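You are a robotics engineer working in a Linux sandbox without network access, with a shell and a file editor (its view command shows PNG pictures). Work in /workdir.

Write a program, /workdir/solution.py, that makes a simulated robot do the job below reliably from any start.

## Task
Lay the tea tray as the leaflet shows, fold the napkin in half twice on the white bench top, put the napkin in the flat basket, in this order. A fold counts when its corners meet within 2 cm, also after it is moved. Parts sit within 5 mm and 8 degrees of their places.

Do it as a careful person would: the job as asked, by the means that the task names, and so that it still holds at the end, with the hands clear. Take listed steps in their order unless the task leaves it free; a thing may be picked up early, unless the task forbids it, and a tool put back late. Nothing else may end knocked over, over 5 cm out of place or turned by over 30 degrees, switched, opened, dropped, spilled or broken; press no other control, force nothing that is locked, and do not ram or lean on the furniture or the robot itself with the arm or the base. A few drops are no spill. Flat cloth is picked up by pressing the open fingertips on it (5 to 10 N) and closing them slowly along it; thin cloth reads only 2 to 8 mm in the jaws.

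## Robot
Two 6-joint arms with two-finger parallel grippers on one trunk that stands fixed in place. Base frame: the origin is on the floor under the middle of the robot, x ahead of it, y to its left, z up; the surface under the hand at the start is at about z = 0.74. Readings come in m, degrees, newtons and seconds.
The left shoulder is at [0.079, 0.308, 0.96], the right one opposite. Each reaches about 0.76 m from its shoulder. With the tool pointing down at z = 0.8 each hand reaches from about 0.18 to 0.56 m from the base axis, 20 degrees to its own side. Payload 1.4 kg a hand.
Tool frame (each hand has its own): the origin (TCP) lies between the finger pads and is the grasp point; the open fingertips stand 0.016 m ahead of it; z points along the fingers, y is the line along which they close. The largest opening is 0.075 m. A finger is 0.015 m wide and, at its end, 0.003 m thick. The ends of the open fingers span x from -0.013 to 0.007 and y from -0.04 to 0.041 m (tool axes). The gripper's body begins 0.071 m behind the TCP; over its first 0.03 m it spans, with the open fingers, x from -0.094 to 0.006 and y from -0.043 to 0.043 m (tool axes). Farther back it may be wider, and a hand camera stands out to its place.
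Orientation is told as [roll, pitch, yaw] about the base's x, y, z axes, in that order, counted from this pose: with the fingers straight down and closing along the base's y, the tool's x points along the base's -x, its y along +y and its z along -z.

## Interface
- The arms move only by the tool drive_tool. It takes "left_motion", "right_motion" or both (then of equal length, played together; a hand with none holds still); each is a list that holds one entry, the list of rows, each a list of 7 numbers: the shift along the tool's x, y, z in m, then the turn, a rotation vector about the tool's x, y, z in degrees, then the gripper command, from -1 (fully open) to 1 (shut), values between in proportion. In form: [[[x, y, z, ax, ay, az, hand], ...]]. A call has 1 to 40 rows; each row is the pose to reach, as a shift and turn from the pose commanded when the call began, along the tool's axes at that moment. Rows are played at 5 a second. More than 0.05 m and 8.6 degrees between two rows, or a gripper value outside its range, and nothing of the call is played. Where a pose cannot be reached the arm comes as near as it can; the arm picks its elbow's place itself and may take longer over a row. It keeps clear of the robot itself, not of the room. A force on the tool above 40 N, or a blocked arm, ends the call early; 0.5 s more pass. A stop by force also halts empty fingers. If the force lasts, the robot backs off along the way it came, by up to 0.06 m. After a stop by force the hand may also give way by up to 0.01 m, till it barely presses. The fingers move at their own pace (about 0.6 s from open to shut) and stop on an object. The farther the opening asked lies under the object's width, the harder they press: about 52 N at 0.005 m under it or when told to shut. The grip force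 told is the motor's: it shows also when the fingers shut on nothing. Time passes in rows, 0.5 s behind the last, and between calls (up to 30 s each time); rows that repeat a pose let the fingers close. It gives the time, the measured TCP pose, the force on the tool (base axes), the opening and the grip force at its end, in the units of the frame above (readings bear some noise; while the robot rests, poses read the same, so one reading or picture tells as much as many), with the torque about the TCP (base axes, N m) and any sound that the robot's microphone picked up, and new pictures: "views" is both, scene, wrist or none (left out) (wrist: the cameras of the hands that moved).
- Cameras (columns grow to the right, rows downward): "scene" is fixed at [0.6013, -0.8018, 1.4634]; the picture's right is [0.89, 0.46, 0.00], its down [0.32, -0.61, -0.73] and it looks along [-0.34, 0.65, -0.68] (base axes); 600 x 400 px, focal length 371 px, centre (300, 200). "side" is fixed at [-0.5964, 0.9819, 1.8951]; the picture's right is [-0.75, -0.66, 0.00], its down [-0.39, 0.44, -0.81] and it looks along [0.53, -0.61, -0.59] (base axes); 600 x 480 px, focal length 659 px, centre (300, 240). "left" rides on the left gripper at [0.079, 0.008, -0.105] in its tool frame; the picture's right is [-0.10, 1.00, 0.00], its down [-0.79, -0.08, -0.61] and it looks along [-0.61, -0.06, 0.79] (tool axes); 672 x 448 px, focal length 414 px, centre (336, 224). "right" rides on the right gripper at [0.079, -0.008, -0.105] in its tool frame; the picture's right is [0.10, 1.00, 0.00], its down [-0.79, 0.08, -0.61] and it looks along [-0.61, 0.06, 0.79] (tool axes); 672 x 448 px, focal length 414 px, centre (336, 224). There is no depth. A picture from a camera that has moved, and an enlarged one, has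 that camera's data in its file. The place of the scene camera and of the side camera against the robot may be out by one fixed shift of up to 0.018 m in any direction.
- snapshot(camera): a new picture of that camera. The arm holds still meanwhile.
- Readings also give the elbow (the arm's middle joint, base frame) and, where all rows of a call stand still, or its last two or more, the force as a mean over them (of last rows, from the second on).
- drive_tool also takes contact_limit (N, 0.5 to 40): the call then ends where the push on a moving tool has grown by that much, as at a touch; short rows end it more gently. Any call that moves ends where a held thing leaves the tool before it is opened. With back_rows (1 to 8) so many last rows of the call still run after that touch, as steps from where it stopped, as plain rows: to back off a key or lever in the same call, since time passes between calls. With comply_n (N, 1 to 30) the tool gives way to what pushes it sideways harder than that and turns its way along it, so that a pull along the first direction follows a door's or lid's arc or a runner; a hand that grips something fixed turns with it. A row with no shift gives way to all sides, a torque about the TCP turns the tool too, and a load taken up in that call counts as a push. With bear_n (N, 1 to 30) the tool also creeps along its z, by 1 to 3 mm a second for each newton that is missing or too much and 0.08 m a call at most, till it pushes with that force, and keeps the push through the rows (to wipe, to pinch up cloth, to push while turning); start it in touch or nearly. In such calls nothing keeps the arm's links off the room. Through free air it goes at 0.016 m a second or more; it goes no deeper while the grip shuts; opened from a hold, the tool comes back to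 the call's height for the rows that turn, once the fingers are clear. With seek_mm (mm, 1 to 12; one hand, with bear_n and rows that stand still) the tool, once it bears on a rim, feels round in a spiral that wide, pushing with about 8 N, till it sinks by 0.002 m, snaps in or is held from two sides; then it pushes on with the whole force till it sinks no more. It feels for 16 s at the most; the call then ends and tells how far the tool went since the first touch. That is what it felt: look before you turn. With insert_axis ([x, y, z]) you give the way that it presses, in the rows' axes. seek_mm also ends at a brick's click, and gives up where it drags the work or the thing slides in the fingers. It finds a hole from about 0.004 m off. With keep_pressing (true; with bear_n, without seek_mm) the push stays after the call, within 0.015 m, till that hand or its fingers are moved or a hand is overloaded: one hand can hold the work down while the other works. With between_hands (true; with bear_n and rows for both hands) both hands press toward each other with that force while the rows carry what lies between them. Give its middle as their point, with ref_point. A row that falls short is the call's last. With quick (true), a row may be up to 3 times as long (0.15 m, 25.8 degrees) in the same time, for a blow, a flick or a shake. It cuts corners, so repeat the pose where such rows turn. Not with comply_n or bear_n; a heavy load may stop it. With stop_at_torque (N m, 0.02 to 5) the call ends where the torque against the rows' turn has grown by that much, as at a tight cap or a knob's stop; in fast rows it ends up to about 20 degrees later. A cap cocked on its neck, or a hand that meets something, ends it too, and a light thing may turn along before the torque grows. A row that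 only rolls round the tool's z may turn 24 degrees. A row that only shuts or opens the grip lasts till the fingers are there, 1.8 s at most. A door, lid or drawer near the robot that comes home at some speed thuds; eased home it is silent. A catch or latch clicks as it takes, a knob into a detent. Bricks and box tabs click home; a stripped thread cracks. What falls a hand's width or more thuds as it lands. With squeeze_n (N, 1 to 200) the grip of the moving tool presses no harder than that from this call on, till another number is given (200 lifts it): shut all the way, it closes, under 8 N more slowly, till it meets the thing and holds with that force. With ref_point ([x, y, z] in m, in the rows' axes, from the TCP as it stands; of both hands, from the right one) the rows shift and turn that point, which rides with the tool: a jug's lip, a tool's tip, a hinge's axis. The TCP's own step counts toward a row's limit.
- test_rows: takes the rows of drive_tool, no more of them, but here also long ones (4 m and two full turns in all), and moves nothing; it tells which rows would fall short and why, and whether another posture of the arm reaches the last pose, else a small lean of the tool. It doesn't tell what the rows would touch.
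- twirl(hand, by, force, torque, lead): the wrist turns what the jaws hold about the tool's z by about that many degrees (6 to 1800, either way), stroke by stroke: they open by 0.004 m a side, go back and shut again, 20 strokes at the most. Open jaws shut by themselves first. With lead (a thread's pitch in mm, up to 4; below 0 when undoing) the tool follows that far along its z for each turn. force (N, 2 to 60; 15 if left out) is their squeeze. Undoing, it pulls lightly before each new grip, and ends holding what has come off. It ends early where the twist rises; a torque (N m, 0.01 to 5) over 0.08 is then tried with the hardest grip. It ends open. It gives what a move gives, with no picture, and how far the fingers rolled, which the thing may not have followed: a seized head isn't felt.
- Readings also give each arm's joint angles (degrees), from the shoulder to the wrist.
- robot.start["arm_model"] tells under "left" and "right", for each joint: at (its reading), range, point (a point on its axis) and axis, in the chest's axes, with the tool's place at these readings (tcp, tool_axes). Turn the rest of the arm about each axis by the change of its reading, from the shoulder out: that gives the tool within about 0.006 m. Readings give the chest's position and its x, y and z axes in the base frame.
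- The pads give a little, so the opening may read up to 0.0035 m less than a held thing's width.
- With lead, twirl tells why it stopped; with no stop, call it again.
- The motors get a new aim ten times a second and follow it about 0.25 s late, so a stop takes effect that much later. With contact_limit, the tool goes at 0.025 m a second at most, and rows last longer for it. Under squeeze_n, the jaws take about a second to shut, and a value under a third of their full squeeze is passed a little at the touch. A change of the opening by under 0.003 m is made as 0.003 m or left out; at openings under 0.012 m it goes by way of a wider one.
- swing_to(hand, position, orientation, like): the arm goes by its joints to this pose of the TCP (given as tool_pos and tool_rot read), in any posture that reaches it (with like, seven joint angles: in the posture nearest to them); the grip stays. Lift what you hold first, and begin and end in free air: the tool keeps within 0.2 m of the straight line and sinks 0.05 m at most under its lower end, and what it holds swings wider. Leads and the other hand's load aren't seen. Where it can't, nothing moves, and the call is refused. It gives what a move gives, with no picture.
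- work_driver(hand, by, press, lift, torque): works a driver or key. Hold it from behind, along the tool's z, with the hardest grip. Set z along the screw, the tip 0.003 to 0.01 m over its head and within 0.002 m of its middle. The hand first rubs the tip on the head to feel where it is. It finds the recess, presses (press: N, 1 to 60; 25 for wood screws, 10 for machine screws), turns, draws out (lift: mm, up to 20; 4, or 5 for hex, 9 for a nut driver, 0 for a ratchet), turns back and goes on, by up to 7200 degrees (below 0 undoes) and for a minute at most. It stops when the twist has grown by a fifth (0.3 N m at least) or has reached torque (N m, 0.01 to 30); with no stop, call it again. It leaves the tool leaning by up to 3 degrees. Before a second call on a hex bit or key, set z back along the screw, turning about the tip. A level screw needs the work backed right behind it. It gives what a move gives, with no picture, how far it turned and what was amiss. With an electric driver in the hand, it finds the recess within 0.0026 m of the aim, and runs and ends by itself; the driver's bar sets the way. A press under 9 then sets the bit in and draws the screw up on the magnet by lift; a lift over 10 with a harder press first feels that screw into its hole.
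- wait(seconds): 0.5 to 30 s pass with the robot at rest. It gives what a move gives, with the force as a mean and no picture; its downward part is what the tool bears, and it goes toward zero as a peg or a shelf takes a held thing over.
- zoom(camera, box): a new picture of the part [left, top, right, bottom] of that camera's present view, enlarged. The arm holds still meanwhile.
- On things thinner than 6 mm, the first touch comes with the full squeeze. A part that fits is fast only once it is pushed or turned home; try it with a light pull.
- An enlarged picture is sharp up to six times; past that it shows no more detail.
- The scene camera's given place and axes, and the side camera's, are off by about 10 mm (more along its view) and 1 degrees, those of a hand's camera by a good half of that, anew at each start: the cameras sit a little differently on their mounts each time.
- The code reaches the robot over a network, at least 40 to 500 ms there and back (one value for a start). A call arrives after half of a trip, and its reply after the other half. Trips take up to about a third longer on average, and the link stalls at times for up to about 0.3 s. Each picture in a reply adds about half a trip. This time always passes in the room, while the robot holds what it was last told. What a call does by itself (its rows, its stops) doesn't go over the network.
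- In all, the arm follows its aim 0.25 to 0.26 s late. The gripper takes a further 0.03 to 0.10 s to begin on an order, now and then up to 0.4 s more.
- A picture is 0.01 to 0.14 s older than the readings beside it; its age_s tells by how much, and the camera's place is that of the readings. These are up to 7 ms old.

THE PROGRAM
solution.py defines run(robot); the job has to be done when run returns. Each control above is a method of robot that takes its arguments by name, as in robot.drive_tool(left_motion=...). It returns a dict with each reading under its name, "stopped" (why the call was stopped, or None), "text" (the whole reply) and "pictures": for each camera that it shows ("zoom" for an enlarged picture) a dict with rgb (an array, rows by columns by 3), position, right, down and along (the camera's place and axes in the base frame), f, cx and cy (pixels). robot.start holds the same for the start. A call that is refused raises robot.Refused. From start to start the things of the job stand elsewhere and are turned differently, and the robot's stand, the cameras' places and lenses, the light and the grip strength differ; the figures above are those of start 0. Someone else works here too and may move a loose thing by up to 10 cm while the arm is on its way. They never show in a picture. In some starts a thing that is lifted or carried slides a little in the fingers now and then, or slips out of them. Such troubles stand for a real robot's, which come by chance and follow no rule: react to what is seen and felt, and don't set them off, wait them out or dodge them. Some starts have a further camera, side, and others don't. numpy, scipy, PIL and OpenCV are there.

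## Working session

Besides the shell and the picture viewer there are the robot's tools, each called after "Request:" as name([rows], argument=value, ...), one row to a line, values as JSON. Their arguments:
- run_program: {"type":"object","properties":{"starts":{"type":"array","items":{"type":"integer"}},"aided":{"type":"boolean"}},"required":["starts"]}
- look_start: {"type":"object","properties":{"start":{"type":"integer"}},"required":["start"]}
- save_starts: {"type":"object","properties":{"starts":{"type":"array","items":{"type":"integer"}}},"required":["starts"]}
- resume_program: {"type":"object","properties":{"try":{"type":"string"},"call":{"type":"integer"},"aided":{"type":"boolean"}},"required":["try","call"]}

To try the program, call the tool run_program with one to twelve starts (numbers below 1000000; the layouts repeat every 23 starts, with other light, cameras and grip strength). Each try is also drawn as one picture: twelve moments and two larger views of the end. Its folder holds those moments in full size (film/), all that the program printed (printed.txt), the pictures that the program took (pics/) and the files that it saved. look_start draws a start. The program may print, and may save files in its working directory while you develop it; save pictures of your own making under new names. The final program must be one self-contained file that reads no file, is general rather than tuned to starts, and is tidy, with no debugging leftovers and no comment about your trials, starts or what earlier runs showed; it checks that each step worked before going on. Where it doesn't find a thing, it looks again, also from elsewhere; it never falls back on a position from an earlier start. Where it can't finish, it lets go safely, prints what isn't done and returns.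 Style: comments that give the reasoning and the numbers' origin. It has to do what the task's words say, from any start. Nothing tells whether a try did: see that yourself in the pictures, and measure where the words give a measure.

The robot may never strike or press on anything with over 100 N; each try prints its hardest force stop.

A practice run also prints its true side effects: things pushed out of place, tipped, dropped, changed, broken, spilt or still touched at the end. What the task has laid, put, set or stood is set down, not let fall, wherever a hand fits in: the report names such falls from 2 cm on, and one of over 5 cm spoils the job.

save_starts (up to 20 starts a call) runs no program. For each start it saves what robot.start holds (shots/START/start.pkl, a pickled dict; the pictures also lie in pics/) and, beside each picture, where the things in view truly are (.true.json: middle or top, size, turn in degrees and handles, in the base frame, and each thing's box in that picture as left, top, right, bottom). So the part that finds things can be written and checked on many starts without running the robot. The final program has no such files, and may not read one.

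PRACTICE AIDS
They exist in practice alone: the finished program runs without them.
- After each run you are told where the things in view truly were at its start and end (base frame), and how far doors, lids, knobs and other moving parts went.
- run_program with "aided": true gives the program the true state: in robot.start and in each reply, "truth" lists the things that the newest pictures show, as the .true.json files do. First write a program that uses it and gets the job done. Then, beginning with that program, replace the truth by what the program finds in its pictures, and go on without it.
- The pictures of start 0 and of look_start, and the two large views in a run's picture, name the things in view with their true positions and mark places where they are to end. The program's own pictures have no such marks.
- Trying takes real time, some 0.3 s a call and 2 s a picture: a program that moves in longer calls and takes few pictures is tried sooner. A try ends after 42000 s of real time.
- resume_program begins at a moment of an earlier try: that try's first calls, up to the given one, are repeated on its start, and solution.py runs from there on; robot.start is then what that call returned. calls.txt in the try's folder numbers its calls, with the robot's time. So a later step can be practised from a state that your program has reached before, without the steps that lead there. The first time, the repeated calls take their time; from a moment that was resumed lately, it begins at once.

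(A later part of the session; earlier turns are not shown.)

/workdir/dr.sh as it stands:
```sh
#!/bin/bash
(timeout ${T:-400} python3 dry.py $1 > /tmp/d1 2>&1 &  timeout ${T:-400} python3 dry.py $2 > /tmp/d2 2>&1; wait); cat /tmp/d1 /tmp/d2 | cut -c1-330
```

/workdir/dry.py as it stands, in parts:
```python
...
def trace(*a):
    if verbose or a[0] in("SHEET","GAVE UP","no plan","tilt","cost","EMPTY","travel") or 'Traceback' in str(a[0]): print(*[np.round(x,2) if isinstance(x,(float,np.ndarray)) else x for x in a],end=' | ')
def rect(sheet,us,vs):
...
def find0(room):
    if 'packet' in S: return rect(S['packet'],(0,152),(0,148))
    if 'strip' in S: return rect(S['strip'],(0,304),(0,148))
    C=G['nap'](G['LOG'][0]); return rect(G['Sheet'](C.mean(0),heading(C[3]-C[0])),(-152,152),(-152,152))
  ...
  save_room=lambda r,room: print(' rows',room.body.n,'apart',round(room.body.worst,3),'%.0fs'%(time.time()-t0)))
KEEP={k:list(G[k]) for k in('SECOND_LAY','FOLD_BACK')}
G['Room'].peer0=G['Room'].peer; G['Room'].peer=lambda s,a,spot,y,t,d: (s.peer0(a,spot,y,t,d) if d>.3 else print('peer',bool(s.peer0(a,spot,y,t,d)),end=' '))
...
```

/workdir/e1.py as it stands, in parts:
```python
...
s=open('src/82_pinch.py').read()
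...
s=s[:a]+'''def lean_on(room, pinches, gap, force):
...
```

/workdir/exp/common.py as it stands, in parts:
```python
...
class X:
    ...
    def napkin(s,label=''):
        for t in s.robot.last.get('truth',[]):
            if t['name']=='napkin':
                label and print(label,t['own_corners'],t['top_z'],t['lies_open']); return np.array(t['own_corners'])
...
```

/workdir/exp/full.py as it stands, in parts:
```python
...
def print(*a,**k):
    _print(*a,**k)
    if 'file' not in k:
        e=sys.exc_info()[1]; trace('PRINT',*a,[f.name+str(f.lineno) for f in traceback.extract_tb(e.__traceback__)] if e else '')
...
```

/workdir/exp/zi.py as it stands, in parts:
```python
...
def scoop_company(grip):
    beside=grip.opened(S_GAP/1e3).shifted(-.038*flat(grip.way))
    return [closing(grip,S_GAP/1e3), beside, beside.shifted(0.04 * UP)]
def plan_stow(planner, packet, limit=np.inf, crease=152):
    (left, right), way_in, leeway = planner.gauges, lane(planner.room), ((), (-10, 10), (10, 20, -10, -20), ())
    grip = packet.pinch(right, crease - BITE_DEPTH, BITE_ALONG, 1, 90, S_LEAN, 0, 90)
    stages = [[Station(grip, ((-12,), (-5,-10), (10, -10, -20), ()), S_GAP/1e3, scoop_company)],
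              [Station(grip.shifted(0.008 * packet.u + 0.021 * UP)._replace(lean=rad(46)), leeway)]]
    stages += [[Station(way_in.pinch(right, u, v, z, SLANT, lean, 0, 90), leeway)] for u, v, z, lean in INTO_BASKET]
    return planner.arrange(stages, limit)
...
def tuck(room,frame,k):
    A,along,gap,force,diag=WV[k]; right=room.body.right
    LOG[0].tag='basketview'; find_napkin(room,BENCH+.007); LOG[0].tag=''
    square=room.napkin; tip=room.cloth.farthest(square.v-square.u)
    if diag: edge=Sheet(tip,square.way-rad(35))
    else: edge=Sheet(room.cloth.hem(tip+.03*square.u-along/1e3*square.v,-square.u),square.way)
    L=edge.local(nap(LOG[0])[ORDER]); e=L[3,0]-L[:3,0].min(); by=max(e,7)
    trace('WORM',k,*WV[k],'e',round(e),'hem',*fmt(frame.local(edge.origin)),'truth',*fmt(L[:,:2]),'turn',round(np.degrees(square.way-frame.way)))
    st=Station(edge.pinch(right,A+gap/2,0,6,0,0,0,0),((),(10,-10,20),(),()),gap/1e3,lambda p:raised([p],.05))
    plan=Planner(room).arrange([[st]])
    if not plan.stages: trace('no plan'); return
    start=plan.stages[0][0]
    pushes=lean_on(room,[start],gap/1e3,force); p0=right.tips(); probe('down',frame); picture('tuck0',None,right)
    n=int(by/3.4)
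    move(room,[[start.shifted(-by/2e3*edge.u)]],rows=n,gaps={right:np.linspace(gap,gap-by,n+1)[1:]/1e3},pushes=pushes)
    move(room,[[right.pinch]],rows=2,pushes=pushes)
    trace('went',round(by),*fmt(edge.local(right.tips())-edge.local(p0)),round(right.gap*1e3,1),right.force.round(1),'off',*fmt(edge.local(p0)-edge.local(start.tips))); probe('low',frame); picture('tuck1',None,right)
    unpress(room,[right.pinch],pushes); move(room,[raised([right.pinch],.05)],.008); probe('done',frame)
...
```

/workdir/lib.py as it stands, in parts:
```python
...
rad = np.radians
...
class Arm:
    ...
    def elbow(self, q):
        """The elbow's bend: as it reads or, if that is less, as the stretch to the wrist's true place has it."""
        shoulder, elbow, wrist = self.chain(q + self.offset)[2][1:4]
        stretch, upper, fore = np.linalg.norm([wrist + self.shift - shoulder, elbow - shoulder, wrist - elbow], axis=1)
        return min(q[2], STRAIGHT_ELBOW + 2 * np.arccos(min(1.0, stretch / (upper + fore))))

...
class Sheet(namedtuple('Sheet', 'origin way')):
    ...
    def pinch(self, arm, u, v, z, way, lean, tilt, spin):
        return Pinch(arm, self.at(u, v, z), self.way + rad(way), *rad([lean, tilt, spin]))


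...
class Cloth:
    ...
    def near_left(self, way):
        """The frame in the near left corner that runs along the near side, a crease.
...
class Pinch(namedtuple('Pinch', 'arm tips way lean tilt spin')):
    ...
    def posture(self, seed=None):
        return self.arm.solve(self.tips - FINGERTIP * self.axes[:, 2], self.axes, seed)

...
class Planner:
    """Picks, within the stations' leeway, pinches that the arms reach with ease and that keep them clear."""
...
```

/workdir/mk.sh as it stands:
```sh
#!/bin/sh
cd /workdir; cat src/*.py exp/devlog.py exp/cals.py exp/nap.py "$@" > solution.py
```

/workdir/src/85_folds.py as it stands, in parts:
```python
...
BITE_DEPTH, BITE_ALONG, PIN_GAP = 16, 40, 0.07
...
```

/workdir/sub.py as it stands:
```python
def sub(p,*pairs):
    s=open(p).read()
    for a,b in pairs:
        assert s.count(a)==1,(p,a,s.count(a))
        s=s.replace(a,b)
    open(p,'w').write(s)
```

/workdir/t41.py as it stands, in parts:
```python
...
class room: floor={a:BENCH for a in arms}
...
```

```bash
cd /workdir; python3 - <<'E'
from sub import sub
sub('dry.py',("KEEP={k:list","G['Cloth'].__init__=lambda s,room,views,level:s.__dict__.update(find0(room).__dict__)\nKEEP={k:list"),('"travel")','"travel","foot")'))
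E
T=570 ./dr.sh 230,232,235,239,242,245 247,250,211,210,209,212 | grep -v CLASH | cut -c1-260 | tail -40
```

```text
230 SHEET [ 0.3  -0.03  0.74] 8 27.3 | SHEET [ 0.3  -0.06  0.74] 24 12.3 | foot -164 from crease 0 pose [90. 50.  0.] | no plan |  rows 837 apart 0.013 31s
232 SHEET [0.3  0.12 0.74] 24 15.6 | SHEET [0.32 0.09 0.74] 24 7.5 | foot -167 from crease 0 pose [90. 55.  0.] |  rows 960 apart 0.012 39s
foot -154 from crease 0 pose [90. 45.  0.] |  rows 880 apart 0.008 31s
239 SHEET [ 0.3  -0.01  0.74] 8 21.6 | SHEET [ 0.32 -0.1   0.74] 16 22.3 | foot -120 from crease 0 pose [90. 50.  0.] |  rows 889 apart 0.015 34s
foot -103 from crease 0 pose [90. 45.  0.] |  rows 898 apart 0.007 33s
foot -96 from crease 0 pose [90. 55.  0.] |  rows 936 apart 0.009 31s
247 SHEET [ 0.3  -0.04  0.74] 8 20.8 | SHEET [ 0.3  -0.09  0.74] 16 20.2 | foot -178 from crease 0 pose [90. 45.  0.] |  rows 893 apart 0.01 31s
foot -117 from crease 0 pose [ 90.  45. -10.] | no plan |  rows 829 apart 0.007 38s
foot -102 from crease 0 pose [90. 50.  0.] |  rows 1044 apart 0.008 37s
foot -140 from crease 0 pose [90. 45.  0.] |  rows 897 apart 0.006 36s
209 SHEET [0.3  0.14 0.74] 16 16.0 | SHEET [0.32 0.09 0.74] 24 7.0 | foot -167 from crease 0 pose [90. 55.  0.] |  rows 955 apart 0.012 38s
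212 SHEET [0.28 0.06 0.74] 16 14.9 | SHEET [ 0.3  -0.02  0.74] 24 9.9 | foot -153 from crease 0 pose [90. 45.  0.] | no plan |  rows 822 apart 0.012 22s
```

```bash
cd /workdir; cat > exp/tmp.py <<'E'
_ps=plan_stow
def stow(room,attempt):
    packet = room.cloth.near_left(room.napkin.way); P=Planner(room); right=room.body.right
    for lean,way,tilt,spin in((55,90,0,90),(55,90,0,-90),(55,75,0,90),(55,90,-15,90),(55,90,15,90),(55,90,-15,-90)):
        grip = packet.pinch(right, 138, BITE_ALONG, 1, way, lean, tilt, spin); out=[]
        for one in [grip]+scoop_company(grip):
            q=one.posture()
            if q is None: out.append(None); continue
            pl=np.minimum(q-right.low,right.high-q); out.append((round(np.degrees(right.elbow(q))),int(pl.argmin()),round(np.degrees(pl.min())),round(P.gauges[right](q,.05)*1e3)))
        print('\n  ',lean,way,tilt,spin,out,end='')
    raise SystemExit
E
./mk.sh exp/probe.py exp/zi.py exp/tmp.py; for s in 235 247; do timeout 200 python3 dry.py $s > /tmp/e$s 2>&1 & done; wait; for s in 242 210; do timeout 200 python3 dry.py $s > /tmp/e$s 2>&1 & done; wait; cat /tmp/e235 /tmp/e247 /tmp/e242 /tmp/e210 | grep -v CLASH
```

```text
   55 90 0 90 [(77, 3, 25, -10), (77, 3, 22, 7), (72, 3, 17, -5), (73, 3, 12, 28)]
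   55 90 0 -90 [None, None, None, None]
   55 75 0 90 [(98, 4, 31, -4), (98, 4, 31, 4), (96, 4, 32, -2), (96, 4, 32, 27)]
   55 90 -15 90 [(102, 4, 30, 1), (103, 4, 30, 12), (98, 4, 30, 3), (98, 4, 30, 34)]
   55 90 15 90 [None, None, None, None]
   55 90 -15 -90 [None, None, None, None] rows 604 apart 0.008 31s
247 SHEET [ 0.3  -0.04  0.74] 8 20.8 | SHEET [ 0.3  -0.09  0.74] 16 20.2 | 
   55 90 0 90 [(88, 3, 26, -7), (89, 3, 23, 3), (84, 3, 18, -8), (85, 3, 12, 27)]
   55 90 0 -90 [None, None, None, None]
   55 75 0 90 [(105, 4, 31, 17), (106, 4, 31, 29), (103, 4, 32, 22), (103, 4, 32, 56)]
   55 90 -15 90 [(109, 4, 29, 17), (110, 4, 29, 37), (105, 4, 30, 23), (105, 4, 30, 56)]
   55 90 15 90 [(65, 3, 1, -6), (66, 3, -1, -6), None, None]
   55 90 -15 -90 [None, None, None, None] rows 618 apart 0.01 29s

   55 90 0 90 [(69, 3, 23, -3), (71, 3, 23, 17), (63, 3, 15, -8), (64, 3, 11, 27)]
   55 90 0 -90 [None, None, None, None]
   55 75 0 90 [(91, 4, 33, 2), (92, 4, 33, 21), (87, 4, 34, 2), (88, 4, 34, 40)]
   55 90 -15 90 [(95, 4, 31, 9), (97, 4, 31, 29), (90, 4, 32, 9), (90, 4, 32, 47)]
   55 90 15 90 [None, None, None, None]
   55 90 -15 -90 [None, None, None, None] rows 614 apart 0.007 33s

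   55 90 0 90 [(69, 3, 19, -2), (71, 3, 19, 10), (65, 3, 11, 18), (65, 3, 6, 47)]
   55 90 0 -90 [None, None, None, None]
   55 75 0 90 [(92, 4, 30, 16), (94, 4, 30, 31), (90, 4, 30, 12), (90, 4, 30, 45)]
   55 90 -15 90 [(97, 4, 28, 16), (99, 4, 28, 30), (93, 4, 28, 13), (93, 4, 28, 45)]
   55 90 15 90 [None, None, None, None]
   55 90 -15 -90 [None, None, None, None] rows 620 apart 0.006 31s
```

```bash
cd /workdir; cat src/50_room.py
```

```text
# ---------------------------------------------------------------- keeping clear

def finger_balls():
    """Balls (x, y, z, radius) that fill one finger, in the tool frame with y from its inner face."""
    balls = []
    for z in (0.014, 0.008, 0.001, -0.008, -0.019, -0.032, -0.047, -0.062):
        radius = np.interp(z, [-0.07, -0.051, -0.013, 0.016], [0.026, 0.021, 0.007, 0.003]) / 2
        far = np.interp(z, [-0.065, -0.033, 0.001, 0.016], [-0.09, -0.048, -0.018, -0.0054])
        count = int((0.006 - far) / max(2.5 * radius, 0.008)) + 1
        balls += [(x, radius, z, radius) for x in np.linspace(far + radius, 0.006 - radius, count)]
    return np.array(balls)


FINGER_BALLS = finger_balls()
OPEN_FINGERS = np.vstack([(FINGER_BALLS + [0, FULL_GAP / 2, 0, 0]) * [1, side, 1, 1] for side in (1, -1)])
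# The gripper's body, the wrist behind it (0.044 off the TCP) and the camera's rod, with some room to spare.
HAND_BALLS = np.array([(x, y, -0.09, 0.022) for x in (-0.076, -0.044, -0.012) for y in (-0.028, 0, 0.028)]
                      + [(-0.044, 0, z, 0.04) for z in (-0.125, -0.16, -0.2)]
                      + [(x, 0, -0.116, 0.012) for x in (0.005, 0.025, 0.045, 0.065)])
# The slab that carries the shoulders, as the robot's own reach test bounds it.
SLAB_FRONT, SLAB_TOP, SLAB_HALF = 0.15, 0.85, 0.52
# From the camera toward the middle of what the fingers leave free of its picture (tool axes).
SIGHT_LINE = np.array([-0.454, 0.0, 0.891])
RISES = (0, 0.008, 0.016, 0.028, 0.042, 0.06, 0.085, 0.12, 0.16)


def arm_balls(arm, q, gap):
    """Balls that fill the arm from its elbow on: (centres, radii), the fingers' first."""
    place, axes, joints = arm.true_chain(q)
    finger = FINGER_BALLS + [0, gap / 2, 0, 0]
    camera = np.r_[arm.mount - 0.009 * arm.mount_axes[:, 2], 0.017]
    hand = np.vstack([finger, finger * [1, -1, 1, 1], HAND_BALLS, camera])
    motor = joints[5] + 0.065 * unit(cross(cross(axes[:, 2], joints[4] - joints[5]), axes[:, 2])) + 0.03 * -axes[:, 2]
    links = np.vstack([motor, np.linspace(joints[3], joints[2], 6), np.linspace(joints[2], joints[1], 6)[1:4]])
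    return np.vstack([place + hand[:, :3] @ axes.T, links]), np.r_[hand[:, 3], np.full(len(links), 0.045)]


def rim_points(landmark, half, top):
    """Points along the top of a landmark's rectangular rim."""
    t = np.linspace(-1, 1, 60)
    square = np.vstack([np.c_[t, 0 * t + side][:, ::way] for side in (-1, 1) for way in (-1, 1)])
    return np.c_[landmark.place[:2] + square * half @ landmark.axes[:2, :2].T, np.full(len(square), top)]


class Room:
    """What is known to stand on the bench, and the ways round it."""

    def __init__(self, body):
        self.body, self.parts = body, []
        self.tray = self.basket = None
        self.leaflet = Leaflet([0.63, 0.0, BENCH], 0.0, 1.0)
        self.unknown = 0.08        # up to this height anything may stand, till the parts are found
        self.label_known = False   # whether the tin's turn has been read off an edge of its label
        self.cloth = None          # the napkin's outline as it was last seen
        self.napkin = None         # a frame in the middle of where the napkin should be now

    def others(self, part):
        return [other for other in self.parts if other is not part]

    def note_label(self, tin, view, others=()):
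        self.label_known |= read_label(tin, view, others, guess=not self.label_known)

    def gauge(self, arm, near=(), alone=False, touching=False, margin=0.0):
        """A function that tells the least distance of the arm (posture, opening) from everything.

        The parts in `near` are being worked on and may come 8 mm closer; the others count as `margin` larger.
        `alone` leaves the other arm out, and `touching` lets the fingers come down on the bench.
        """
        others = [part for part in self.parts if part not in near and part is not arm.load]
        skins = [[part.at(part.kind.shape.skin) for part in parts] for parts in (near, others)]
        # A load may slide down in the fingers on its way, so it counts the rims as higher.
        rims = [rim_points(thing, half, top + 0.008 * bool(arm.load)) for thing, half, top
                in ((self.tray, TRAY_HALF, TRAY_RIM), (self.basket, BASKET_HALF, BASKET_RIM)) if thing]
        trees = [(cKDTree(np.vstack(points)), allowance) for points, allowance in zip(skins + [rims], (0.008, -margin, 0.0)) if points]
        other = self.body.other(arm)
        other_centres, other_radii = arm_balls(other, other.goal, other.jaws)
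        fingers, ground = 2 * len(FINGER_BALLS), BENCH + self.unknown
        load = arm.load and arm.held[0] + arm.load.kind.shape.skin[::3] @ arm.held[1].T

        def clearance(q, gap):
            centres, radii = arm_balls(arm, q, gap)
            distances = [] if alone else [(cdist(centres, other_centres) - radii[:, None] - other_radii).min() - 0.01]
            centres, radii = centres[:-3], radii[:-3]
            distances.append((centres[fingers:, 2] - radii[fingers:]).min() - ground)
            distances += [] if touching else [centres[:, 2].min() - ground + 0.012]
            if load is not None:
                place, axes = arm.pose(q)
                centres, radii = np.vstack([centres, place + load @ axes.T]), np.r_[radii, np.zeros(len(load))]
            for gaps in (from_trunk(centres), self.leaflet.distance(centres),
                         *(tree.query(centres, distance_upper_bound=0.1)[0] + more for tree, more in trees)):
                distances.append((gaps - radii).min())
            # The robot refuses to bring the camera or the open fingers near its trunk, and goes by its readings in that.
            place, axes = arm.chain(q)[:2]
            guarded = np.vstack([OPEN_FINGERS, np.r_[MOUNTS[arm.side][0], 0.006]])
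            return min(*distances, (from_trunk(place + guarded[:, :3] @ axes.T) - guarded[:, 3]).min() - 0.02)
        return clearance

    def route(self, arm, goal, gap, near=()):
        """Postures from where the arm is to `goal` that keep clear, or None.

        A part may slip from the fingers, so it stays upright and as low as it can: each 25 mm
        above its lower end counts as much as going the way once more.
        """
        clearance = self.gauge(arm, near)
        ends = [(arm.pose(q)[0], clearance(q, gap) - 0.002) for q in (arm.goal, goal)]

        def clear(q):
            # 15 mm all round, or what the two ends leave while the hand is near them.
            return q is not None and clearance(q, gap) > min(
                0.015, *(space + 0.1 * apart(arm.pose(q)[0], end) for end, space in ends))
        best, least = None, np.inf
        for bow in (0, 0.04, -0.04, 0.08, -0.08, 0.13, -0.13, 0.2, -0.2):
            stations = sweep(arm, arm.goal, goal, bow)
            places = np.array([place for place, _, _ in stations])
            steps = np.linalg.norm(np.gradient(places, axis=0), axis=1) + 1e-3
            rises, cost = [], steps.sum()
            for step, (place, axes, seed) in zip(steps, stations):
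                if cost < least:
                    rises.append(next((rise for rise in RISES if clear(drawn_in(arm, place + rise * UP, axes, seed))), np.inf))
                    cost += step * rises[-1] / (0.025 if arm.load else 0.2)
            if cost < least:
                track = over_rises(arm, stations, rises, goal)
                if track and all(map(clear, track)):
                    best, least = track, cost
        return best

    def follow(self, arm, track, step=0.04, gap=None, **options):
        """Move through postures in free air."""
        if not self.body.play({arm: paced(arm, track, step)}, None if gap is None else {arm: gap}, **options):
            self.body.renew_aim(arm)
            raise Trouble(f'the {arm.side} arm was stopped on its way')

    def go(self, arm, goal, gap=FULL_GAP, near=()):
        """Take the empty hand to a posture; False if there is no clear way."""
        track = self.route(arm, goal, max(gap, arm.jaws), near)
        if track:
            self.follow(arm, track, gap=gap)
        return bool(track)

    def park(self, arm):
        """Take the hand up and out to its own side."""
        goal = arm.solve(np.array([0.22, 0.55 * arm.sign, 1.02]), hand_axes(0.9 * arm.sign, 0.3))
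        if abs(goal - arm.goal).max() < 0.2 or self.go(arm, goal):
            return
        # From a tight place it may rise straight up with less room than a way needs.
        clearance, up = self.gauge(arm, touching=True), lifted(arm, arm.goal, 0.97)
        if min(clearance(q, arm.jaws) for q in up) > min(0.0, clearance(arm.goal, arm.jaws)) - 0.003:
            self.follow(arm, up, 0.02)
        if not self.go(arm, goal):
            raise Trouble(f'no way to take the {arm.side} arm aside')

    def peer(self, arm, spot, yaw, tilt, distance):
        """A picture of a spot, from as near to this direction (degrees) and distance as can be, or None."""
        clearance = self.gauge(arm)
        options = product((0, 15, -15, 35, -35), (0, 8, -8, 16, 26, 36), (1, 0.88, 1.12, 0.76, 1.3))
        for swing, lean, share in sorted(options, key=lambda o: abs(o[0]) / 2 + abs(o[1]) + 60 * abs(o[2] - 1)):
            axes = hand_axes(rad(yaw + swing), rad(tilt + lean))
            goal = arm.solve(spot - axes @ (share * distance * SIGHT_LINE + arm.mount), axes)
            try:
                if goal is not None and arm.elbow(goal) > EASY_ELBOW and clearance(goal, FULL_GAP) > 0.02 and self.go(arm, goal):
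                    return self.body.look(arm)
            except Trouble:
                break
        return None


def from_trunk(points):
    """Distance of points from the slab and the two shoulder posts on it."""
    x, y, z = points.T
    beyond = np.maximum(np.c_[x - SLAB_FRONT, abs(y) - SLAB_HALF, z - SLAB_TOP], 0)
    return np.minimum(np.linalg.norm(beyond, axis=1), np.maximum(np.hypot(x - 0.06, abs(y) - 0.3) - 0.06, z - 1.02))


def drawn_in(arm, place, axes, seed):
    """The posture for a pose; where reach runs out, the hand draws back toward the shoulder. None if that fails."""
    there = arm.pose(seed)
    if np.allclose(there[0], place, atol=1e-4) and np.allclose(there[1], axes, atol=1e-3):
        return seed
    back = -flat(arm.bearing(place)[0])
    postures = (arm.solve(place + by * back, axes, seed) for by in (0, 0.008, 0.02, 0.04, 0.07, 0.11))
    return next((q for q in postures if q is not None and arm.elbow(q) > min(arm.elbow(seed), EASY_ELBOW) - 0.03), None)


def lifted(arm, q, z):
    """Postures that raise the TCP to a height, as far as it will go."""
    (place, axes), track = arm.pose(q), [q]
    for height in np.linspace(place[2], z, int((z - place[2]) / 0.015) + 2)[1:] if z > place[2] + 0.002 else ():
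        higher = drawn_in(arm, at_height(place, height), axes, track[-1])
        track += [] if higher is None else [higher]
    return track


def sweep(arm, start, end, bow):
    """Stations (place, axes, posture near it) on the joints' way, bowed aside in a half ellipse that deep."""
    p, far = arm.pose(start)[0], arm.pose(end)[0]
    aside = flat(heading(far - p) + np.pi / 2)
    count = int(max((np.linalg.norm(far - p) + 2 * abs(bow)) / 0.02, abs(end - start).max() / 0.12)) + 3
    stations = []
    for angle in np.linspace(0, np.pi, count):
        q = start + (end - start) * (angle / np.pi + (1 - np.cos(angle)) / 2) / 2
        place, axes = arm.pose(q)
        if arm.load:
            place, axes = at_height(place, min(p[2], far[2])), arm.upright(axes)
        stations.append((place + bow * np.sin(angle) * aside, axes, q))
    return stations


def over_rises(arm, stations, rises, goal):
    """A track, in steps of 0.06 rad at most, that passes each station and its neighbours that high up, or None."""
    index = np.arange(len(rises))
    heights = np.array([place[2] for place, _, _ in stations]) + rises
    heights[[0, -1]] = np.maximum(heights[[0, -1]], [arm.pose(q)[0][2] for q in (arm.goal, goal)])
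    if arm.load or max(rises) > 0:
        heights = (heights - 0.025 * np.maximum(abs(index - index[:, None]) - 1, 0)).max(axis=1)
    corners = [drawn_in(arm, at_height(place, z), axes, seed) for (place, axes, seed), z in zip(stations, heights)]
    if any(q is None for q in corners):
        return None
    return filled(lifted(arm, arm.goal, heights[0]) + corners[1:-1] + lifted(arm, goal, heights[-1])[::-1], 0.06)
```

```bash
cd /workdir; python3 - <<'E'
from sub import sub
sub('exp/zi.py',("1, 90, S_LEAN, 0, 90)","1, 90, S_LEAN, -12, 90)"),("((-12,), (-5,-10), (10, -10, -20), ())","((), (-5,), (12, -10, -18), ())"),
 ("._replace(lean=rad(46)), leeway)","._replace(lean=rad(46),tilt=0.), leeway)"),("((),(10,-10,20),(),()),gap/1e3","((),(10,-10,20,-20,30),(),(180,-180)),gap/1e3"))
E
./mk.sh exp/probe.py exp/zi.py; T=570 ./dr.sh 230,232,235,239,242,245 247,250,211,210,209,212 | grep -v CLASH | cut -c1-260 | tail -40
```

```text
foot -110 from crease 0 pose [ 90.  50. -22.] | no plan |  rows 847 apart 0.009 25s
232 SHEET [0.3  0.12 0.74] 24 15.6 | SHEET [0.32 0.07 0.74] 24 8.0 | foot -149 from crease 0 pose [ 90.  50. -12.] |  rows 957 apart 0.012 33s
foot -171 from crease 0 pose [ 90.  50. -12.] |  rows 883 apart 0.008 25s
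239 SHEET [ 0.3  -0.01  0.74] 8 21.6 | SHEET [ 0.32 -0.1   0.74] 24 21.7 | foot -113 from crease 0 pose [ 90.  50. -12.] |  rows 893 apart 0.015 31s
foot -82 from crease 0 pose [ 90.  50. -12.] |  rows 906 apart 0.007 29s
foot -68 from crease 0 pose [ 90.  55. -12.] |  rows 942 apart 0.009 23s
247 SHEET [ 0.3  -0.04  0.74] 8 20.8 | SHEET [ 0.3  -0.09  0.74] 16 19.1 | foot -178 from crease 0 pose [ 90.  55. -12.] |  rows 897 apart 0.01 25s
foot -141 from crease 0 pose [ 90.  50. -12.] | no plan |  rows 831 apart 0.007 30s
foot -121 from crease 0 pose [ 90.  50. -12.] |  rows 1043 apart 0.008 31s
foot -98 from crease 0 pose [ 90.  50. -12.] |  rows 898 apart 0.006 26s
209 SHEET [0.3  0.14 0.74] 16 16.0 | SHEET [0.32 0.07 0.74] 24 7.4 | foot -149 from crease 0 pose [ 90.  50. -12.] |  rows 950 apart 0.012 34s
212 SHEET [0.28 0.06 0.74] 16 14.9 | SHEET [0.3  0.   0.74] 16 11.2 | foot -170 from crease 0 pose [ 90.  55. -12.] | no plan |  rows 822 apart 0.012 15s
```

Request:
run_program(starts=[230,232,235,239,242,245,247,250,210,211,209,212], aided=true)

```text
start 230: the program ran to its end; ended at 267 s after 144 calls; force stops 0; side effects: none; picture: runs/049_start230/film.png
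truly, at the start (base frame, m): tea tray middle [0.309, 0.223, 0.748], turned -93.0 degrees; clay teapot middle [0.52, 0.067, 0.773], turned 4.0 degrees; tea tin middle [0.429, 0.404, 0.774], turned 87.0 degrees; small cup middle [0.576, 0.263, 0.768], turned -158.0 degrees; small cup middle [0.442, -0.382, 0.768], turned 43.0 degrees; small cup middle [0.611, -0.466, 0.768], turned 127.0 degrees; tea strainer middle [0.559, -0.351, 0.758], turned 93.0 degrees; teapot lid middle [0.441, -0.494, 0.753], turned -67.0 degrees; napkin middle [0.384, -0.151, 0.74], its own corners [[0.229, 0.008, 0.742], [0.226, -0.295, 0.741], [0.53, -0.303, 0.741], [0.532, -0.001, 0.741]], 100% lying open; white bench top top [0.528, -0.15, 0.74], turned -90.0 degrees; napkin basket top [0.283, -0.45, 0.744], turned -91.0 degrees; flat basket middle [0.283, -0.45, 0.754], turned -91.0 degrees
truly, at the end (base frame, m): tea tray middle [0.309, 0.223, 0.748], turned -93.0 degrees; clay teapot middle [0.521, 0.067, 0.773], turned 4.0 degrees; tea tin middle [0.429, 0.404, 0.774], turned 87.0 degrees; small cup middle [0.576, 0.263, 0.768], turned -158.0 degrees; small cup middle [0.442, -0.382, 0.768], turned 43.0 degrees; small cup middle [0.611, -0.466, 0.768], turned 127.0 degrees; tea strainer middle [0.559, -0.351, 0.758], turned 93.0 degrees; teapot lid middle [0.441, -0.494, 0.753], turned -67.0 degrees; napkin middle [0.272, -0.43, 0.749], its own corners [[0.348, -0.361, 0.745], [0.337, -0.36, 0.746], [0.344, -0.36, 0.745], [0.338, -0.366, 0.747]], 26% lying open; white bench top top [0.528, -0.15, 0.74], turned -90.0 degrees; napkin basket top [0.283, -0.45, 0.744], turned -91.0 degrees; flat basket middle [0.283, -0.45, 0.754], turned -91.0 degrees

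start 232: the program ran to its end; ended at 293 s after 170 calls; force stops 0; side effects: none; picture: runs/049_start232/film.png
truly, at the start (base frame, m): tea tray middle [0.367, 0.387, 0.748], turned -87.0 degrees; clay teapot middle [0.578, 0.322, 0.773], turned 0.0 degrees; tea tin middle [0.76, 0.353, 0.774], turned -31.0 degrees; small cup middle [0.649, 0.528, 0.768], turned -75.0 degrees; small cup middle [0.676, -0.341, 0.768], turned -127.0 degrees; small cup middle [0.637, -0.237, 0.768], turned 156.0 degrees; tea strainer middle [0.546, -0.172, 0.758], turned -99.0 degrees; teapot lid middle [0.554, -0.351, 0.753], turned -85.0 degrees; napkin middle [0.452, 0.05, 0.74], its own corners [[0.287, 0.199, 0.742], [0.303, -0.103, 0.741], [0.607, -0.093, 0.741], [0.591, 0.209, 0.741]], 100% lying open; white bench top top [0.578, 0.05, 0.74], turned -90.0 degrees; napkin basket top [0.354, -0.275, 0.744], turned -99.0 degrees; flat basket middle [0.354, -0.275, 0.754], turned -99.0 degrees
truly, at the end (base frame, m): tea tray middle [0.367, 0.387, 0.748], turned -87.0 degrees; clay teapot middle [0.578, 0.322, 0.773], turned 0.0 degrees; tea tin middle [0.76, 0.353, 0.774], turned -31.0 degrees; small cup middle [0.649, 0.528, 0.768], turned -75.0 degrees; small cup middle [0.676, -0.341, 0.768], turned -127.0 degrees; small cup middle [0.637, -0.237, 0.768], turned 156.0 degrees; tea strainer middle [0.546, -0.172, 0.758], turned -99.0 degrees; teapot lid middle [0.554, -0.351, 0.753], turned -85.0 degrees; napkin middle [0.398, 0.047, 0.743], its own corners [[0.432, 0.152, 0.741], [0.43, 0.141, 0.741], [0.435, 0.135, 0.741], [0.428, 0.139, 0.744]], 28% lying open; white bench top top [0.578, 0.05, 0.74], turned -90.0 degrees; napkin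 basket top [0.354, -0.275, 0.744], turned -99.0 degrees; flat basket middle [0.354, -0.275, 0.754], turned -99.0 degrees; leaflet middle [0.773, 0.032, 0.873], turned -89.0 degrees

start 235: the program ran to its end; ended at 294 s after 174 calls; force stops 0; side effects: none; picture: runs/049_start235/film.png
truly, at the start (base frame, m): tea tray middle [0.364, 0.256, 0.748], turned -90.0 degrees; clay teapot middle [0.583, 0.172, 0.773], turned -7.0 degrees; tea tin middle [0.538, 0.395, 0.774], turned 117.0 degrees; small cup middle [0.668, 0.318, 0.768], turned 26.0 degrees; small cup middle [0.634, -0.22, 0.768], turned -149.0 degrees; small cup middle [0.557, -0.437, 0.768], turned -141.0 degrees; tea strainer middle [0.518, -0.24, 0.758], turned -92.0 degrees; teapot lid middle [0.67, -0.517, 0.753], turned 146.0 degrees; napkin middle [0.426, -0.054, 0.74], its own corners [[0.26, 0.093, 0.742], [0.279, -0.208, 0.741], [0.582, -0.196, 0.741], [0.564, 0.106, 0.741]], 100% lying open; white bench top top [0.578, -0.05, 0.74], turned -90.0 degrees; napkin basket top [0.352, -0.35, 0.744], turned -102.0 degrees; flat basket middle [0.352, -0.35, 0.754], turned -102.0 degrees
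truly, at the end (base frame, m): tea tray middle [0.364, 0.256, 0.748], turned -90.0 degrees; clay teapot middle [0.583, 0.172, 0.773], turned -7.0 degrees; tea tin middle [0.538, 0.395, 0.774], turned 117.0 degrees; small cup middle [0.668, 0.318, 0.768], turned 26.0 degrees; small cup middle [0.634, -0.22, 0.768], turned -149.0 degrees; small cup middle [0.557, -0.437, 0.768], turned -141.0 degrees; tea strainer middle [0.518, -0.24, 0.758], turned -92.0 degrees; teapot lid middle [0.67, -0.517, 0.753], turned 146.0 degrees; napkin middle [0.374, -0.045, 0.743], its own corners [[0.435, 0.043, 0.742], [0.429, 0.042, 0.741], [0.425, 0.037, 0.741], [0.429, 0.034, 0.744]], 28% lying open; white bench top top [0.578, -0.05, 0.74], turned -90.0 degrees; napkin basket top [0.352, -0.35, 0.744], turned -102.0 degrees; flat basket middle [0.352, -0.35, 0.754], turned -102.0 degrees; leaflet middle [0.821, 0.008, 0.873], turned -89.0 degrees

start 239: the program ran to its end; ended at 264 s after 133 calls; force stops 0; side effects: none; picture: runs/049_start239/film.png
truly, at the start (base frame, m): tea tray middle [0.347, 0.134, 0.748], turned -180.0 degrees; clay teapot middle [0.567, 0.177, 0.773], turned 82.0 degrees; tea tin middle [0.476, 0.33, 0.774], turned -168.0 degrees; small cup middle [0.585, 0.003, 0.768], turned -136.0 degrees; small cup middle [0.543, -0.553, 0.768], turned 179.0 degrees; small cup middle [0.573, -0.633, 0.768], turned -79.0 degrees; tea strainer middle [0.587, -0.145, 0.758], turned 49.0 degrees; teapot lid middle [0.605, -0.311, 0.753], turned -73.0 degrees; napkin middle [0.384, -0.151, 0.74], its own corners [[0.229, 0.008, 0.742], [0.226, -0.295, 0.741], [0.53, -0.303, 0.741], [0.532, -0.001, 0.741]], 100% lying open; white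 bench top top [0.528, -0.15, 0.74], turned -90.0 degrees; napkin basket top [0.306, -0.435, 0.744], turned -92.0 degrees; flat basket middle [0.306, -0.435, 0.754], turned -92.0 degrees
truly, at the end (base frame, m): tea tray middle [0.347, 0.134, 0.748], turned -180.0 degrees; clay teapot middle [0.567, 0.177, 0.773], turned 82.0 degrees; tea tin middle [0.476, 0.33, 0.774], turned -168.0 degrees; small cup middle [0.585, 0.003, 0.768], turned -136.0 degrees; small cup middle [0.543, -0.553, 0.768], turned 179.0 degrees; small cup middle [0.573, -0.633, 0.768], turned -79.0 degrees; tea strainer middle [0.587, -0.145, 0.759], turned 49.0 degrees; teapot lid middle [0.605, -0.311, 0.753], turned -73.0 degrees; napkin middle [0.302, -0.412, 0.747], its own corners [[0.373, -0.362, 0.746], [0.371, -0.344, 0.745], [0.372, -0.345, 0.745], [0.362, -0.35, 0.763]], 27% lying open; white bench top top [0.528, -0.15, 0.74], turned -90.0 degrees; napkin basket top [0.306, -0.434, 0.744], turned -92.0 degrees; flat basket middle [0.306, -0.434, 0.754], turned -92.0 degrees

start 242: the program ran to its end; ended at 296 s after 136 calls; force stops 0; side effects: none; picture: runs/049_start242/film.png
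truly, at the start (base frame, m): tea tray middle [0.365, 0.238, 0.748], turned -81.0 degrees; clay teapot middle [0.57, 0.172, 0.773], turned 180.0 degrees; tea tin middle [0.597, 0.432, 0.774], turned -125.0 degrees; small cup middle [0.55, 0.331, 0.768], turned -114.0 degrees; small cup middle [0.576, -0.349, 0.768], turned -113.0 degrees; small cup middle [0.656, -0.444, 0.768], turned 93.0 degrees; tea strainer middle [0.517, -0.475, 0.758], turned -150.0 degrees; teapot lid middle [0.565, -0.259, 0.753], turned 2.0 degrees; napkin middle [0.369, -0.112, 0.74], its own corners [[0.206, 0.038, 0.742], [0.219, -0.264, 0.741], [0.523, -0.256, 0.741], [0.509, 0.046, 0.741]], 100% lying open; white bench top top [0.528, -0.1, 0.74], turned -90.0 degrees; napkin basket top [0.294, -0.393, 0.744], turned -85.0 degrees; flat basket middle [0.294, -0.393, 0.754], turned -85.0 degrees
truly, at the end (base frame, m): tea tray middle [0.365, 0.238, 0.748], turned -81.0 degrees; clay teapot middle [0.57, 0.172, 0.773], turned 180.0 degrees; tea tin middle [0.597, 0.432, 0.774], turned -125.0 degrees; small cup middle [0.55, 0.331, 0.768], turned -114.0 degrees; small cup middle [0.576, -0.349, 0.768], turned -113.0 degrees; small cup middle [0.656, -0.444, 0.768], turned 93.0 degrees; tea strainer middle [0.517, -0.475, 0.758], turned -150.0 degrees; teapot lid middle [0.565, -0.259, 0.753], turned 2.0 degrees; napkin middle [0.283, -0.377, 0.748], its own corners [[0.331, -0.296, 0.746], [0.335, -0.301, 0.745], [0.333, -0.299, 0.745], [0.333, -0.303, 0.747]], 27% lying open; white bench top top [0.528, -0.1, 0.74], turned -90.0 degrees; napkin basket top [0.294, -0.393, 0.744], turned -85.0 degrees; flat basket middle [0.294, -0.393, 0.754], turned -85.0 degrees

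start 245: the program ran to its end; ended at 270 s after 148 calls; force stops 0; side effects: none; picture: runs/049_start245/film.png
truly, at the start (base frame, m): tea tray middle [0.349, 0.373, 0.748], turned -93.0 degrees; clay teapot middle [0.548, 0.276, 0.773], turned -7.0 degrees; tea tin middle [0.653, 0.472, 0.774], turned 126.0 degrees; small cup middle [0.346, 0.564, 0.768], turned 90.0 degrees; small cup middle [0.549, -0.23, 0.768], turned -78.0 degrees; small cup middle [0.615, -0.383, 0.768], turned 76.0 degrees; tea strainer middle [0.5, -0.408, 0.758], turned 124.0 degrees; teapot lid middle [0.671, -0.177, 0.753], turned -76.0 degrees; napkin middle [0.48, 0.044, 0.74], its own corners [[0.323, 0.2, 0.742], [0.324, -0.102, 0.741], [0.628, -0.106, 0.741], [0.627, 0.195, 0.741]], 100% lying open; white bench top top [0.578, 0.05, 0.74], turned -90.0 degrees; napkin basket top [0.351, -0.223, 0.744], turned -84.0 degrees; flat basket middle [0.351, -0.223, 0.754], turned -84.0 degrees
truly, at the end (base frame, m): tea tray middle [0.349, 0.373, 0.748], turned -93.0 degrees; clay teapot middle [0.548, 0.276, 0.773], turned -7.0 degrees; tea tin middle [0.653, 0.472, 0.774], turned 126.0 degrees; small cup middle [0.346, 0.564, 0.768], turned 90.0 degrees; small cup middle [0.549, -0.23, 0.768], turned -78.0 degrees; small cup middle [0.615, -0.383, 0.768], turned 76.0 degrees; tea strainer middle [0.5, -0.408, 0.758], turned 124.0 degrees; teapot lid middle [0.671, -0.177, 0.753], turned -76.0 degrees; napkin middle [0.342, -0.215, 0.748], its own corners [[0.4, -0.139, 0.746], [0.393, -0.142, 0.745], [0.394, -0.142, 0.745], [0.401, -0.146, 0.747]], 27% lying open; white bench top top [0.578, 0.05, 0.74], turned -90.0 degrees; napkin basket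 top [0.351, -0.222, 0.744], turned -84.0 degrees; flat basket middle [0.351, -0.222, 0.754], turned -84.0 degrees

start 247: the program ran to its end; ended at 317 s after 204 calls; force stops 0; side effects: none; picture: runs/049_start247/film.png
truly, at the start (base frame, m): tea tray middle [0.338, 0.159, 0.748], turned -89.0 degrees; clay teapot middle [0.54, 0.09, 0.773], turned -6.0 degrees; tea tin middle [0.569, 0.233, 0.774], turned 167.0 degrees; small cup middle [0.62, 0.362, 0.768], turned -169.0 degrees; small cup middle [0.561, -0.378, 0.768], turned 162.0 degrees; small cup middle [0.576, -0.536, 0.768], turned -111.0 degrees; tea strainer middle [0.627, -0.142, 0.758], turned 85.0 degrees; teapot lid middle [0.714, -0.371, 0.753], turned 5.0 degrees; napkin middle [0.385, -0.148, 0.74], its own corners [[0.231, 0.011, 0.742], [0.226, -0.291, 0.741], [0.53, -0.301, 0.741], [0.534, 0.001, 0.741]], 100% lying open; white bench top top [0.578, -0.15, 0.74], turned -90.0 degrees; napkin basket top [0.359, -0.46, 0.744], turned -91.0 degrees; flat basket middle [0.359, -0.46, 0.754], turned -91.0 degrees
truly, at the end (base frame, m): tea tray middle [0.338, 0.159, 0.748], turned -89.0 degrees; clay teapot middle [0.54, 0.09, 0.773], turned -6.0 degrees; tea tin middle [0.569, 0.233, 0.774], turned 167.0 degrees; small cup middle [0.62, 0.362, 0.768], turned -169.0 degrees; small cup middle [0.561, -0.378, 0.768], turned 162.0 degrees; small cup middle [0.576, -0.536, 0.768], turned -111.0 degrees; tea strainer middle [0.627, -0.142, 0.758], turned 85.0 degrees; teapot lid middle [0.714, -0.371, 0.753], turned 5.0 degrees; napkin middle [0.385, -0.133, 0.743], its own corners [[0.451, -0.048, 0.742], [0.443, -0.051, 0.741], [0.446, -0.056, 0.741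], [0.443, -0.057, 0.743]], 28% lying open; white bench top top [0.578, -0.15, 0.74], turned -90.0 degrees; napkin basket top [0.359, -0.46, 0.744], turned -91.0 degrees; leaflet middle [0.808, -0.103, 0.873], turned -91.0 degrees; flat basket middle [0.359, -0.46, 0.754], turned -91.0 degrees

start 250: the program ran to its end; ended at 289 s after 143 calls; force stops 0; side effects: none; picture: runs/049_start250/film.png
truly, at the start (base frame, m): tea tray middle [0.319, 0.146, 0.748], turned -95.0 degrees; clay teapot middle [0.534, 0.163, 0.773], turned 176.0 degrees; tea tin middle [0.436, 0.324, 0.774], turned -13.0 degrees; small cup middle [0.615, 0.332, 0.768], turned -129.0 degrees; small cup middle [0.578, -0.316, 0.768], turned 22.0 degrees; small cup middle [0.478, -0.533, 0.768], turned 161.0 degrees; tea strainer middle [0.479, -0.415, 0.758], turned -75.0 degrees; teapot lid middle [0.579, -0.586, 0.753], turned -72.0 degrees; napkin middle [0.457, -0.143, 0.74], its own corners [[0.295, 0.008, 0.742], [0.306, -0.293, 0.741], [0.608, -0.289, 0.741], [0.599, 0.012, 0.741]], 100% lying open; white bench top top [0.528, -0.15, 0.74], turned -90.0 degrees; napkin basket top [0.32, -0.442, 0.744], turned -91.0 degrees; flat basket middle [0.32, -0.442, 0.754], turned -91.0 degrees
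truly, at the end (base frame, m): tea tray middle [0.319, 0.146, 0.748], turned -95.0 degrees; clay teapot middle [0.534, 0.163, 0.773], turned 176.0 degrees; tea tin middle [0.436, 0.324, 0.774], turned -13.0 degrees; small cup middle [0.615, 0.332, 0.768], turned -129.0 degrees; small cup middle [0.578, -0.316, 0.768], turned 22.0 degrees; small cup middle [0.478, -0.533, 0.768], turned 161.0 degrees; tea strainer middle [0.479, -0.415, 0.758], turned -75.0 degrees; teapot lid middle [0.579, -0.586, 0.753], turned -72.0 degrees; napkin middle [0.312, -0.421, 0.746], its own corners [[0.388, -0.35, 0.751], [0.382, -0.35, 0.746], [0.381, -0.352, 0.745], [0.379, -0.357, 0.752]], 28% lying open; white bench top top [0.528, -0.15, 0.74], turned -90.0 degrees; napkin basket top [0.32, -0.442, 0.744], turned -91.0 degrees; flat basket middle [0.32, -0.442, 0.754], turned -91.0 degrees

start 210: the program ran to its end; ended at 294 s after 155 calls; force stops 0; side effects: none; picture: runs/049_start210/film.png
truly, at the start (base frame, m): tea tray middle [0.308, 0.285, 0.748], turned -87.0 degrees; clay teapot middle [0.518, 0.174, 0.773], turned -8.0 degrees; tea tin middle [0.483, 0.429, 0.774], turned -46.0 degrees; small cup middle [0.51, 0.334, 0.768], turned 88.0 degrees; small cup middle [0.603, -0.551, 0.768], turned 37.0 degrees; small cup middle [0.594, -0.178, 0.768], turned -115.0 degrees; tea strainer middle [0.605, -0.001, 0.758], turned 159.0 degrees; teapot lid middle [0.538, -0.457, 0.753], turned -6.0 degrees; napkin middle [0.384, -0.051, 0.74], its own corners [[0.229, 0.108, 0.742], [0.226, -0.195, 0.741], [0.53, -0.203, 0.741], [0.532, 0.099, 0.741]], 100% lying open; white bench top top [0.528, -0.05, 0.74], turned -90.0 degrees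; napkin basket top [0.35, -0.37, 0.744], turned 13.0 degrees; flat basket middle [0.35, -0.37, 0.754], turned 13.0 degrees
truly, at the end (base frame, m): tea tray middle [0.308, 0.285, 0.748], turned -87.0 degrees; clay teapot middle [0.518, 0.174, 0.773], turned -8.0 degrees; tea tin middle [0.483, 0.429, 0.774], turned -46.0 degrees; small cup middle [0.51, 0.334, 0.768], turned 88.0 degrees; small cup middle [0.603, -0.551, 0.768], turned 37.0 degrees; small cup middle [0.594, -0.178, 0.768], turned -115.0 degrees; tea strainer middle [0.605, -0.001, 0.759], turned 159.0 degrees; teapot lid middle [0.538, -0.457, 0.753], turned -6.0 degrees; napkin middle [0.392, -0.085, 0.743], its own corners [[0.421, 0.016, 0.742], [0.424, 0.014, 0.742], [0.422, 0.011, 0.741], [0.416, 0.005, 0.743]], 28% lying open; white bench top top [0.528, -0.05, 0.74], turned -90.0 degrees; napkin basket top [0.35, -0.37, 0.744], turned 13.0 degrees; leaflet middle [0.761, -0.014, 0.873], turned -91.0 degrees; flat basket middle [0.35, -0.37, 0.754], turned 13.0 degrees

start 211: the program ran to its end; ended at 321 s after 170 calls; force stops 0; side effects: none; picture: runs/049_start211/film.png
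truly, at the start (base frame, m): tea tray middle [0.308, 0.239, 0.748], turned -96.0 degrees; clay teapot middle [0.558, 0.137, 0.773], turned 1.0 degrees; tea tin middle [0.499, 0.364, 0.774], turned 23.0 degrees; small cup middle [0.711, 0.19, 0.768], turned 68.0 degrees; small cup middle [0.548, -0.423, 0.768], turned 117.0 degrees; small cup middle [0.612, -0.179, 0.768], turned 153.0 degrees; tea strainer middle [0.612, -0.335, 0.758], turned 175.0 degrees; teapot lid middle [0.451, -0.333, 0.753], turned -99.0 degrees; napkin middle [0.329, -0.088, 0.74], its own corners [[0.172, 0.069, 0.742], [0.173, -0.234, 0.741], [0.476, -0.239, 0.741], [0.476, 0.064, 0.741]], 100% lying open; white bench top top [0.528, -0.1, 0.74], turned -90.0 degrees; napkin basket top [0.29, -0.39, 0.744], turned -91.0 degrees; flat basket middle [0.29, -0.39, 0.754], turned -91.0 degrees
truly, at the end (base frame, m): tea tray middle [0.308, 0.239, 0.748], turned -96.0 degrees; clay teapot middle [0.558, 0.137, 0.773], turned 1.0 degrees; tea tin middle [0.499, 0.364, 0.774], turned 23.0 degrees; small cup middle [0.711, 0.19, 0.768], turned 68.0 degrees; small cup middle [0.548, -0.423, 0.768], turned 117.0 degrees; small cup middle [0.612, -0.179, 0.768], turned 153.0 degrees; tea strainer middle [0.612, -0.335, 0.758], turned 175.0 degrees; teapot lid middle [0.451, -0.333, 0.753], turned -99.0 degrees; napkin middle [0.278, -0.39, 0.75], its own corners [[0.342, -0.311, 0.746], [0.347, -0.313, 0.746], [0.347, -0.316, 0.745], [0.326, -0.315, 0.748]], 26% lying open; white bench top top [0.528, -0.1, 0.74], turned -90.0 degrees; napkin basket top [0.29, -0.39, 0.744], turned -91.0 degrees; flat basket middle [0.29, -0.39, 0.754], turned -91.0 degrees

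start 209: the program ran to its end; ended at 312 s after 136 calls; force stops 0; side effects: none; picture: runs/049_start209/film.png
truly, at the start (base frame, m): tea tray middle [0.367, 0.387, 0.748], turned -87.0 degrees; clay teapot middle [0.578, 0.322, 0.773], turned 0.0 degrees; tea tin middle [0.76, 0.353, 0.774], turned -31.0 degrees; small cup middle [0.649, 0.528, 0.768], turned -75.0 degrees; small cup middle [0.676, -0.341, 0.768], turned -127.0 degrees; small cup middle [0.637, -0.237, 0.768], turned 156.0 degrees; tea strainer middle [0.546, -0.172, 0.758], turned -99.0 degrees; teapot lid middle [0.554, -0.351, 0.753], turned -85.0 degrees; napkin middle [0.452, 0.05, 0.74], its own corners [[0.287, 0.199, 0.742], [0.303, -0.103, 0.741], [0.607, -0.093, 0.741], [0.591, 0.209, 0.741]], 100% lying open; white bench top top [0.578, 0.05, 0.74], turned -90.0 degrees; napkin basket top [0.354, -0.275, 0.744], turned -99.0 degrees; flat basket middle [0.354, -0.275, 0.754], turned -99.0 degrees
truly, at the end (base frame, m): tea tray middle [0.367, 0.387, 0.748], turned -87.0 degrees; clay teapot middle [0.578, 0.322, 0.773], turned 0.0 degrees; tea tin middle [0.76, 0.353, 0.774], turned -31.0 degrees; small cup middle [0.649, 0.528, 0.768], turned -75.0 degrees; small cup middle [0.676, -0.341, 0.768], turned -127.0 degrees; small cup middle [0.637, -0.237, 0.768], turned 156.0 degrees; tea strainer middle [0.546, -0.172, 0.758], turned -99.0 degrees; teapot lid middle [0.554, -0.351, 0.753], turned -85.0 degrees; napkin middle [0.338, -0.265, 0.748], its own corners [[0.408, -0.189, 0.745], [0.402, -0.19, 0.745], [0.404, -0.191, 0.745], [0.403, -0.199, 0.751]], 26% lying open; white bench top top [0.578, 0.05, 0.74], turned -90.0 degrees;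 napkin basket top [0.354, -0.275, 0.744], turned -99.0 degrees; flat basket middle [0.354, -0.275, 0.754], turned -99.0 degrees

start 212: the program ran to its end; ended at 260 s after 140 calls; force stops 0; side effects: none; picture: runs/049_start212/film.png
truly, at the start (base frame, m): tea tray middle [0.364, 0.256, 0.748], turned -90.0 degrees; clay teapot middle [0.583, 0.172, 0.773], turned -7.0 degrees; tea tin middle [0.538, 0.395, 0.774], turned 117.0 degrees; small cup middle [0.668, 0.318, 0.768], turned 26.0 degrees; small cup middle [0.634, -0.22, 0.768], turned -149.0 degrees; small cup middle [0.557, -0.437, 0.768], turned -141.0 degrees; tea strainer middle [0.518, -0.24, 0.758], turned -92.0 degrees; teapot lid middle [0.67, -0.517, 0.753], turned 146.0 degrees; napkin middle [0.426, -0.054, 0.74], its own corners [[0.26, 0.093, 0.742], [0.279, -0.208, 0.741], [0.582, -0.196, 0.741], [0.564, 0.106, 0.741]], 100% lying open; white bench top top [0.578, -0.05, 0.74], turned -90.0 degrees; napkin basket top [0.352, -0.35, 0.744], turned -102.0 degrees; flat basket middle [0.352, -0.35, 0.754], turned -102.0 degrees
truly, at the end (base frame, m): tea tray middle [0.364, 0.256, 0.748], turned -90.0 degrees; clay teapot middle [0.583, 0.172, 0.773], turned -7.0 degrees; tea tin middle [0.538, 0.395, 0.774], turned 117.0 degrees; small cup middle [0.668, 0.318, 0.768], turned 26.0 degrees; small cup middle [0.634, -0.22, 0.768], turned -149.0 degrees; small cup middle [0.557, -0.437, 0.768], turned -141.0 degrees; tea strainer middle [0.52, -0.244, 0.759], turned -89.0 degrees; teapot lid middle [0.67, -0.517, 0.753], turned 146.0 degrees; napkin middle [0.349, -0.332, 0.748], its own corners [[0.424, -0.272, 0.746], [0.422, -0.276, 0.746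], [0.418, -0.277, 0.745], [0.424, -0.282, 0.756]], 28% lying open; white bench top top [0.578, -0.05, 0.74], turned -90.0 degrees; napkin basket top [0.352, -0.35, 0.744], turned -102.0 degrees; flat basket middle [0.352, -0.35, 0.754], turned -102.0 degrees
```

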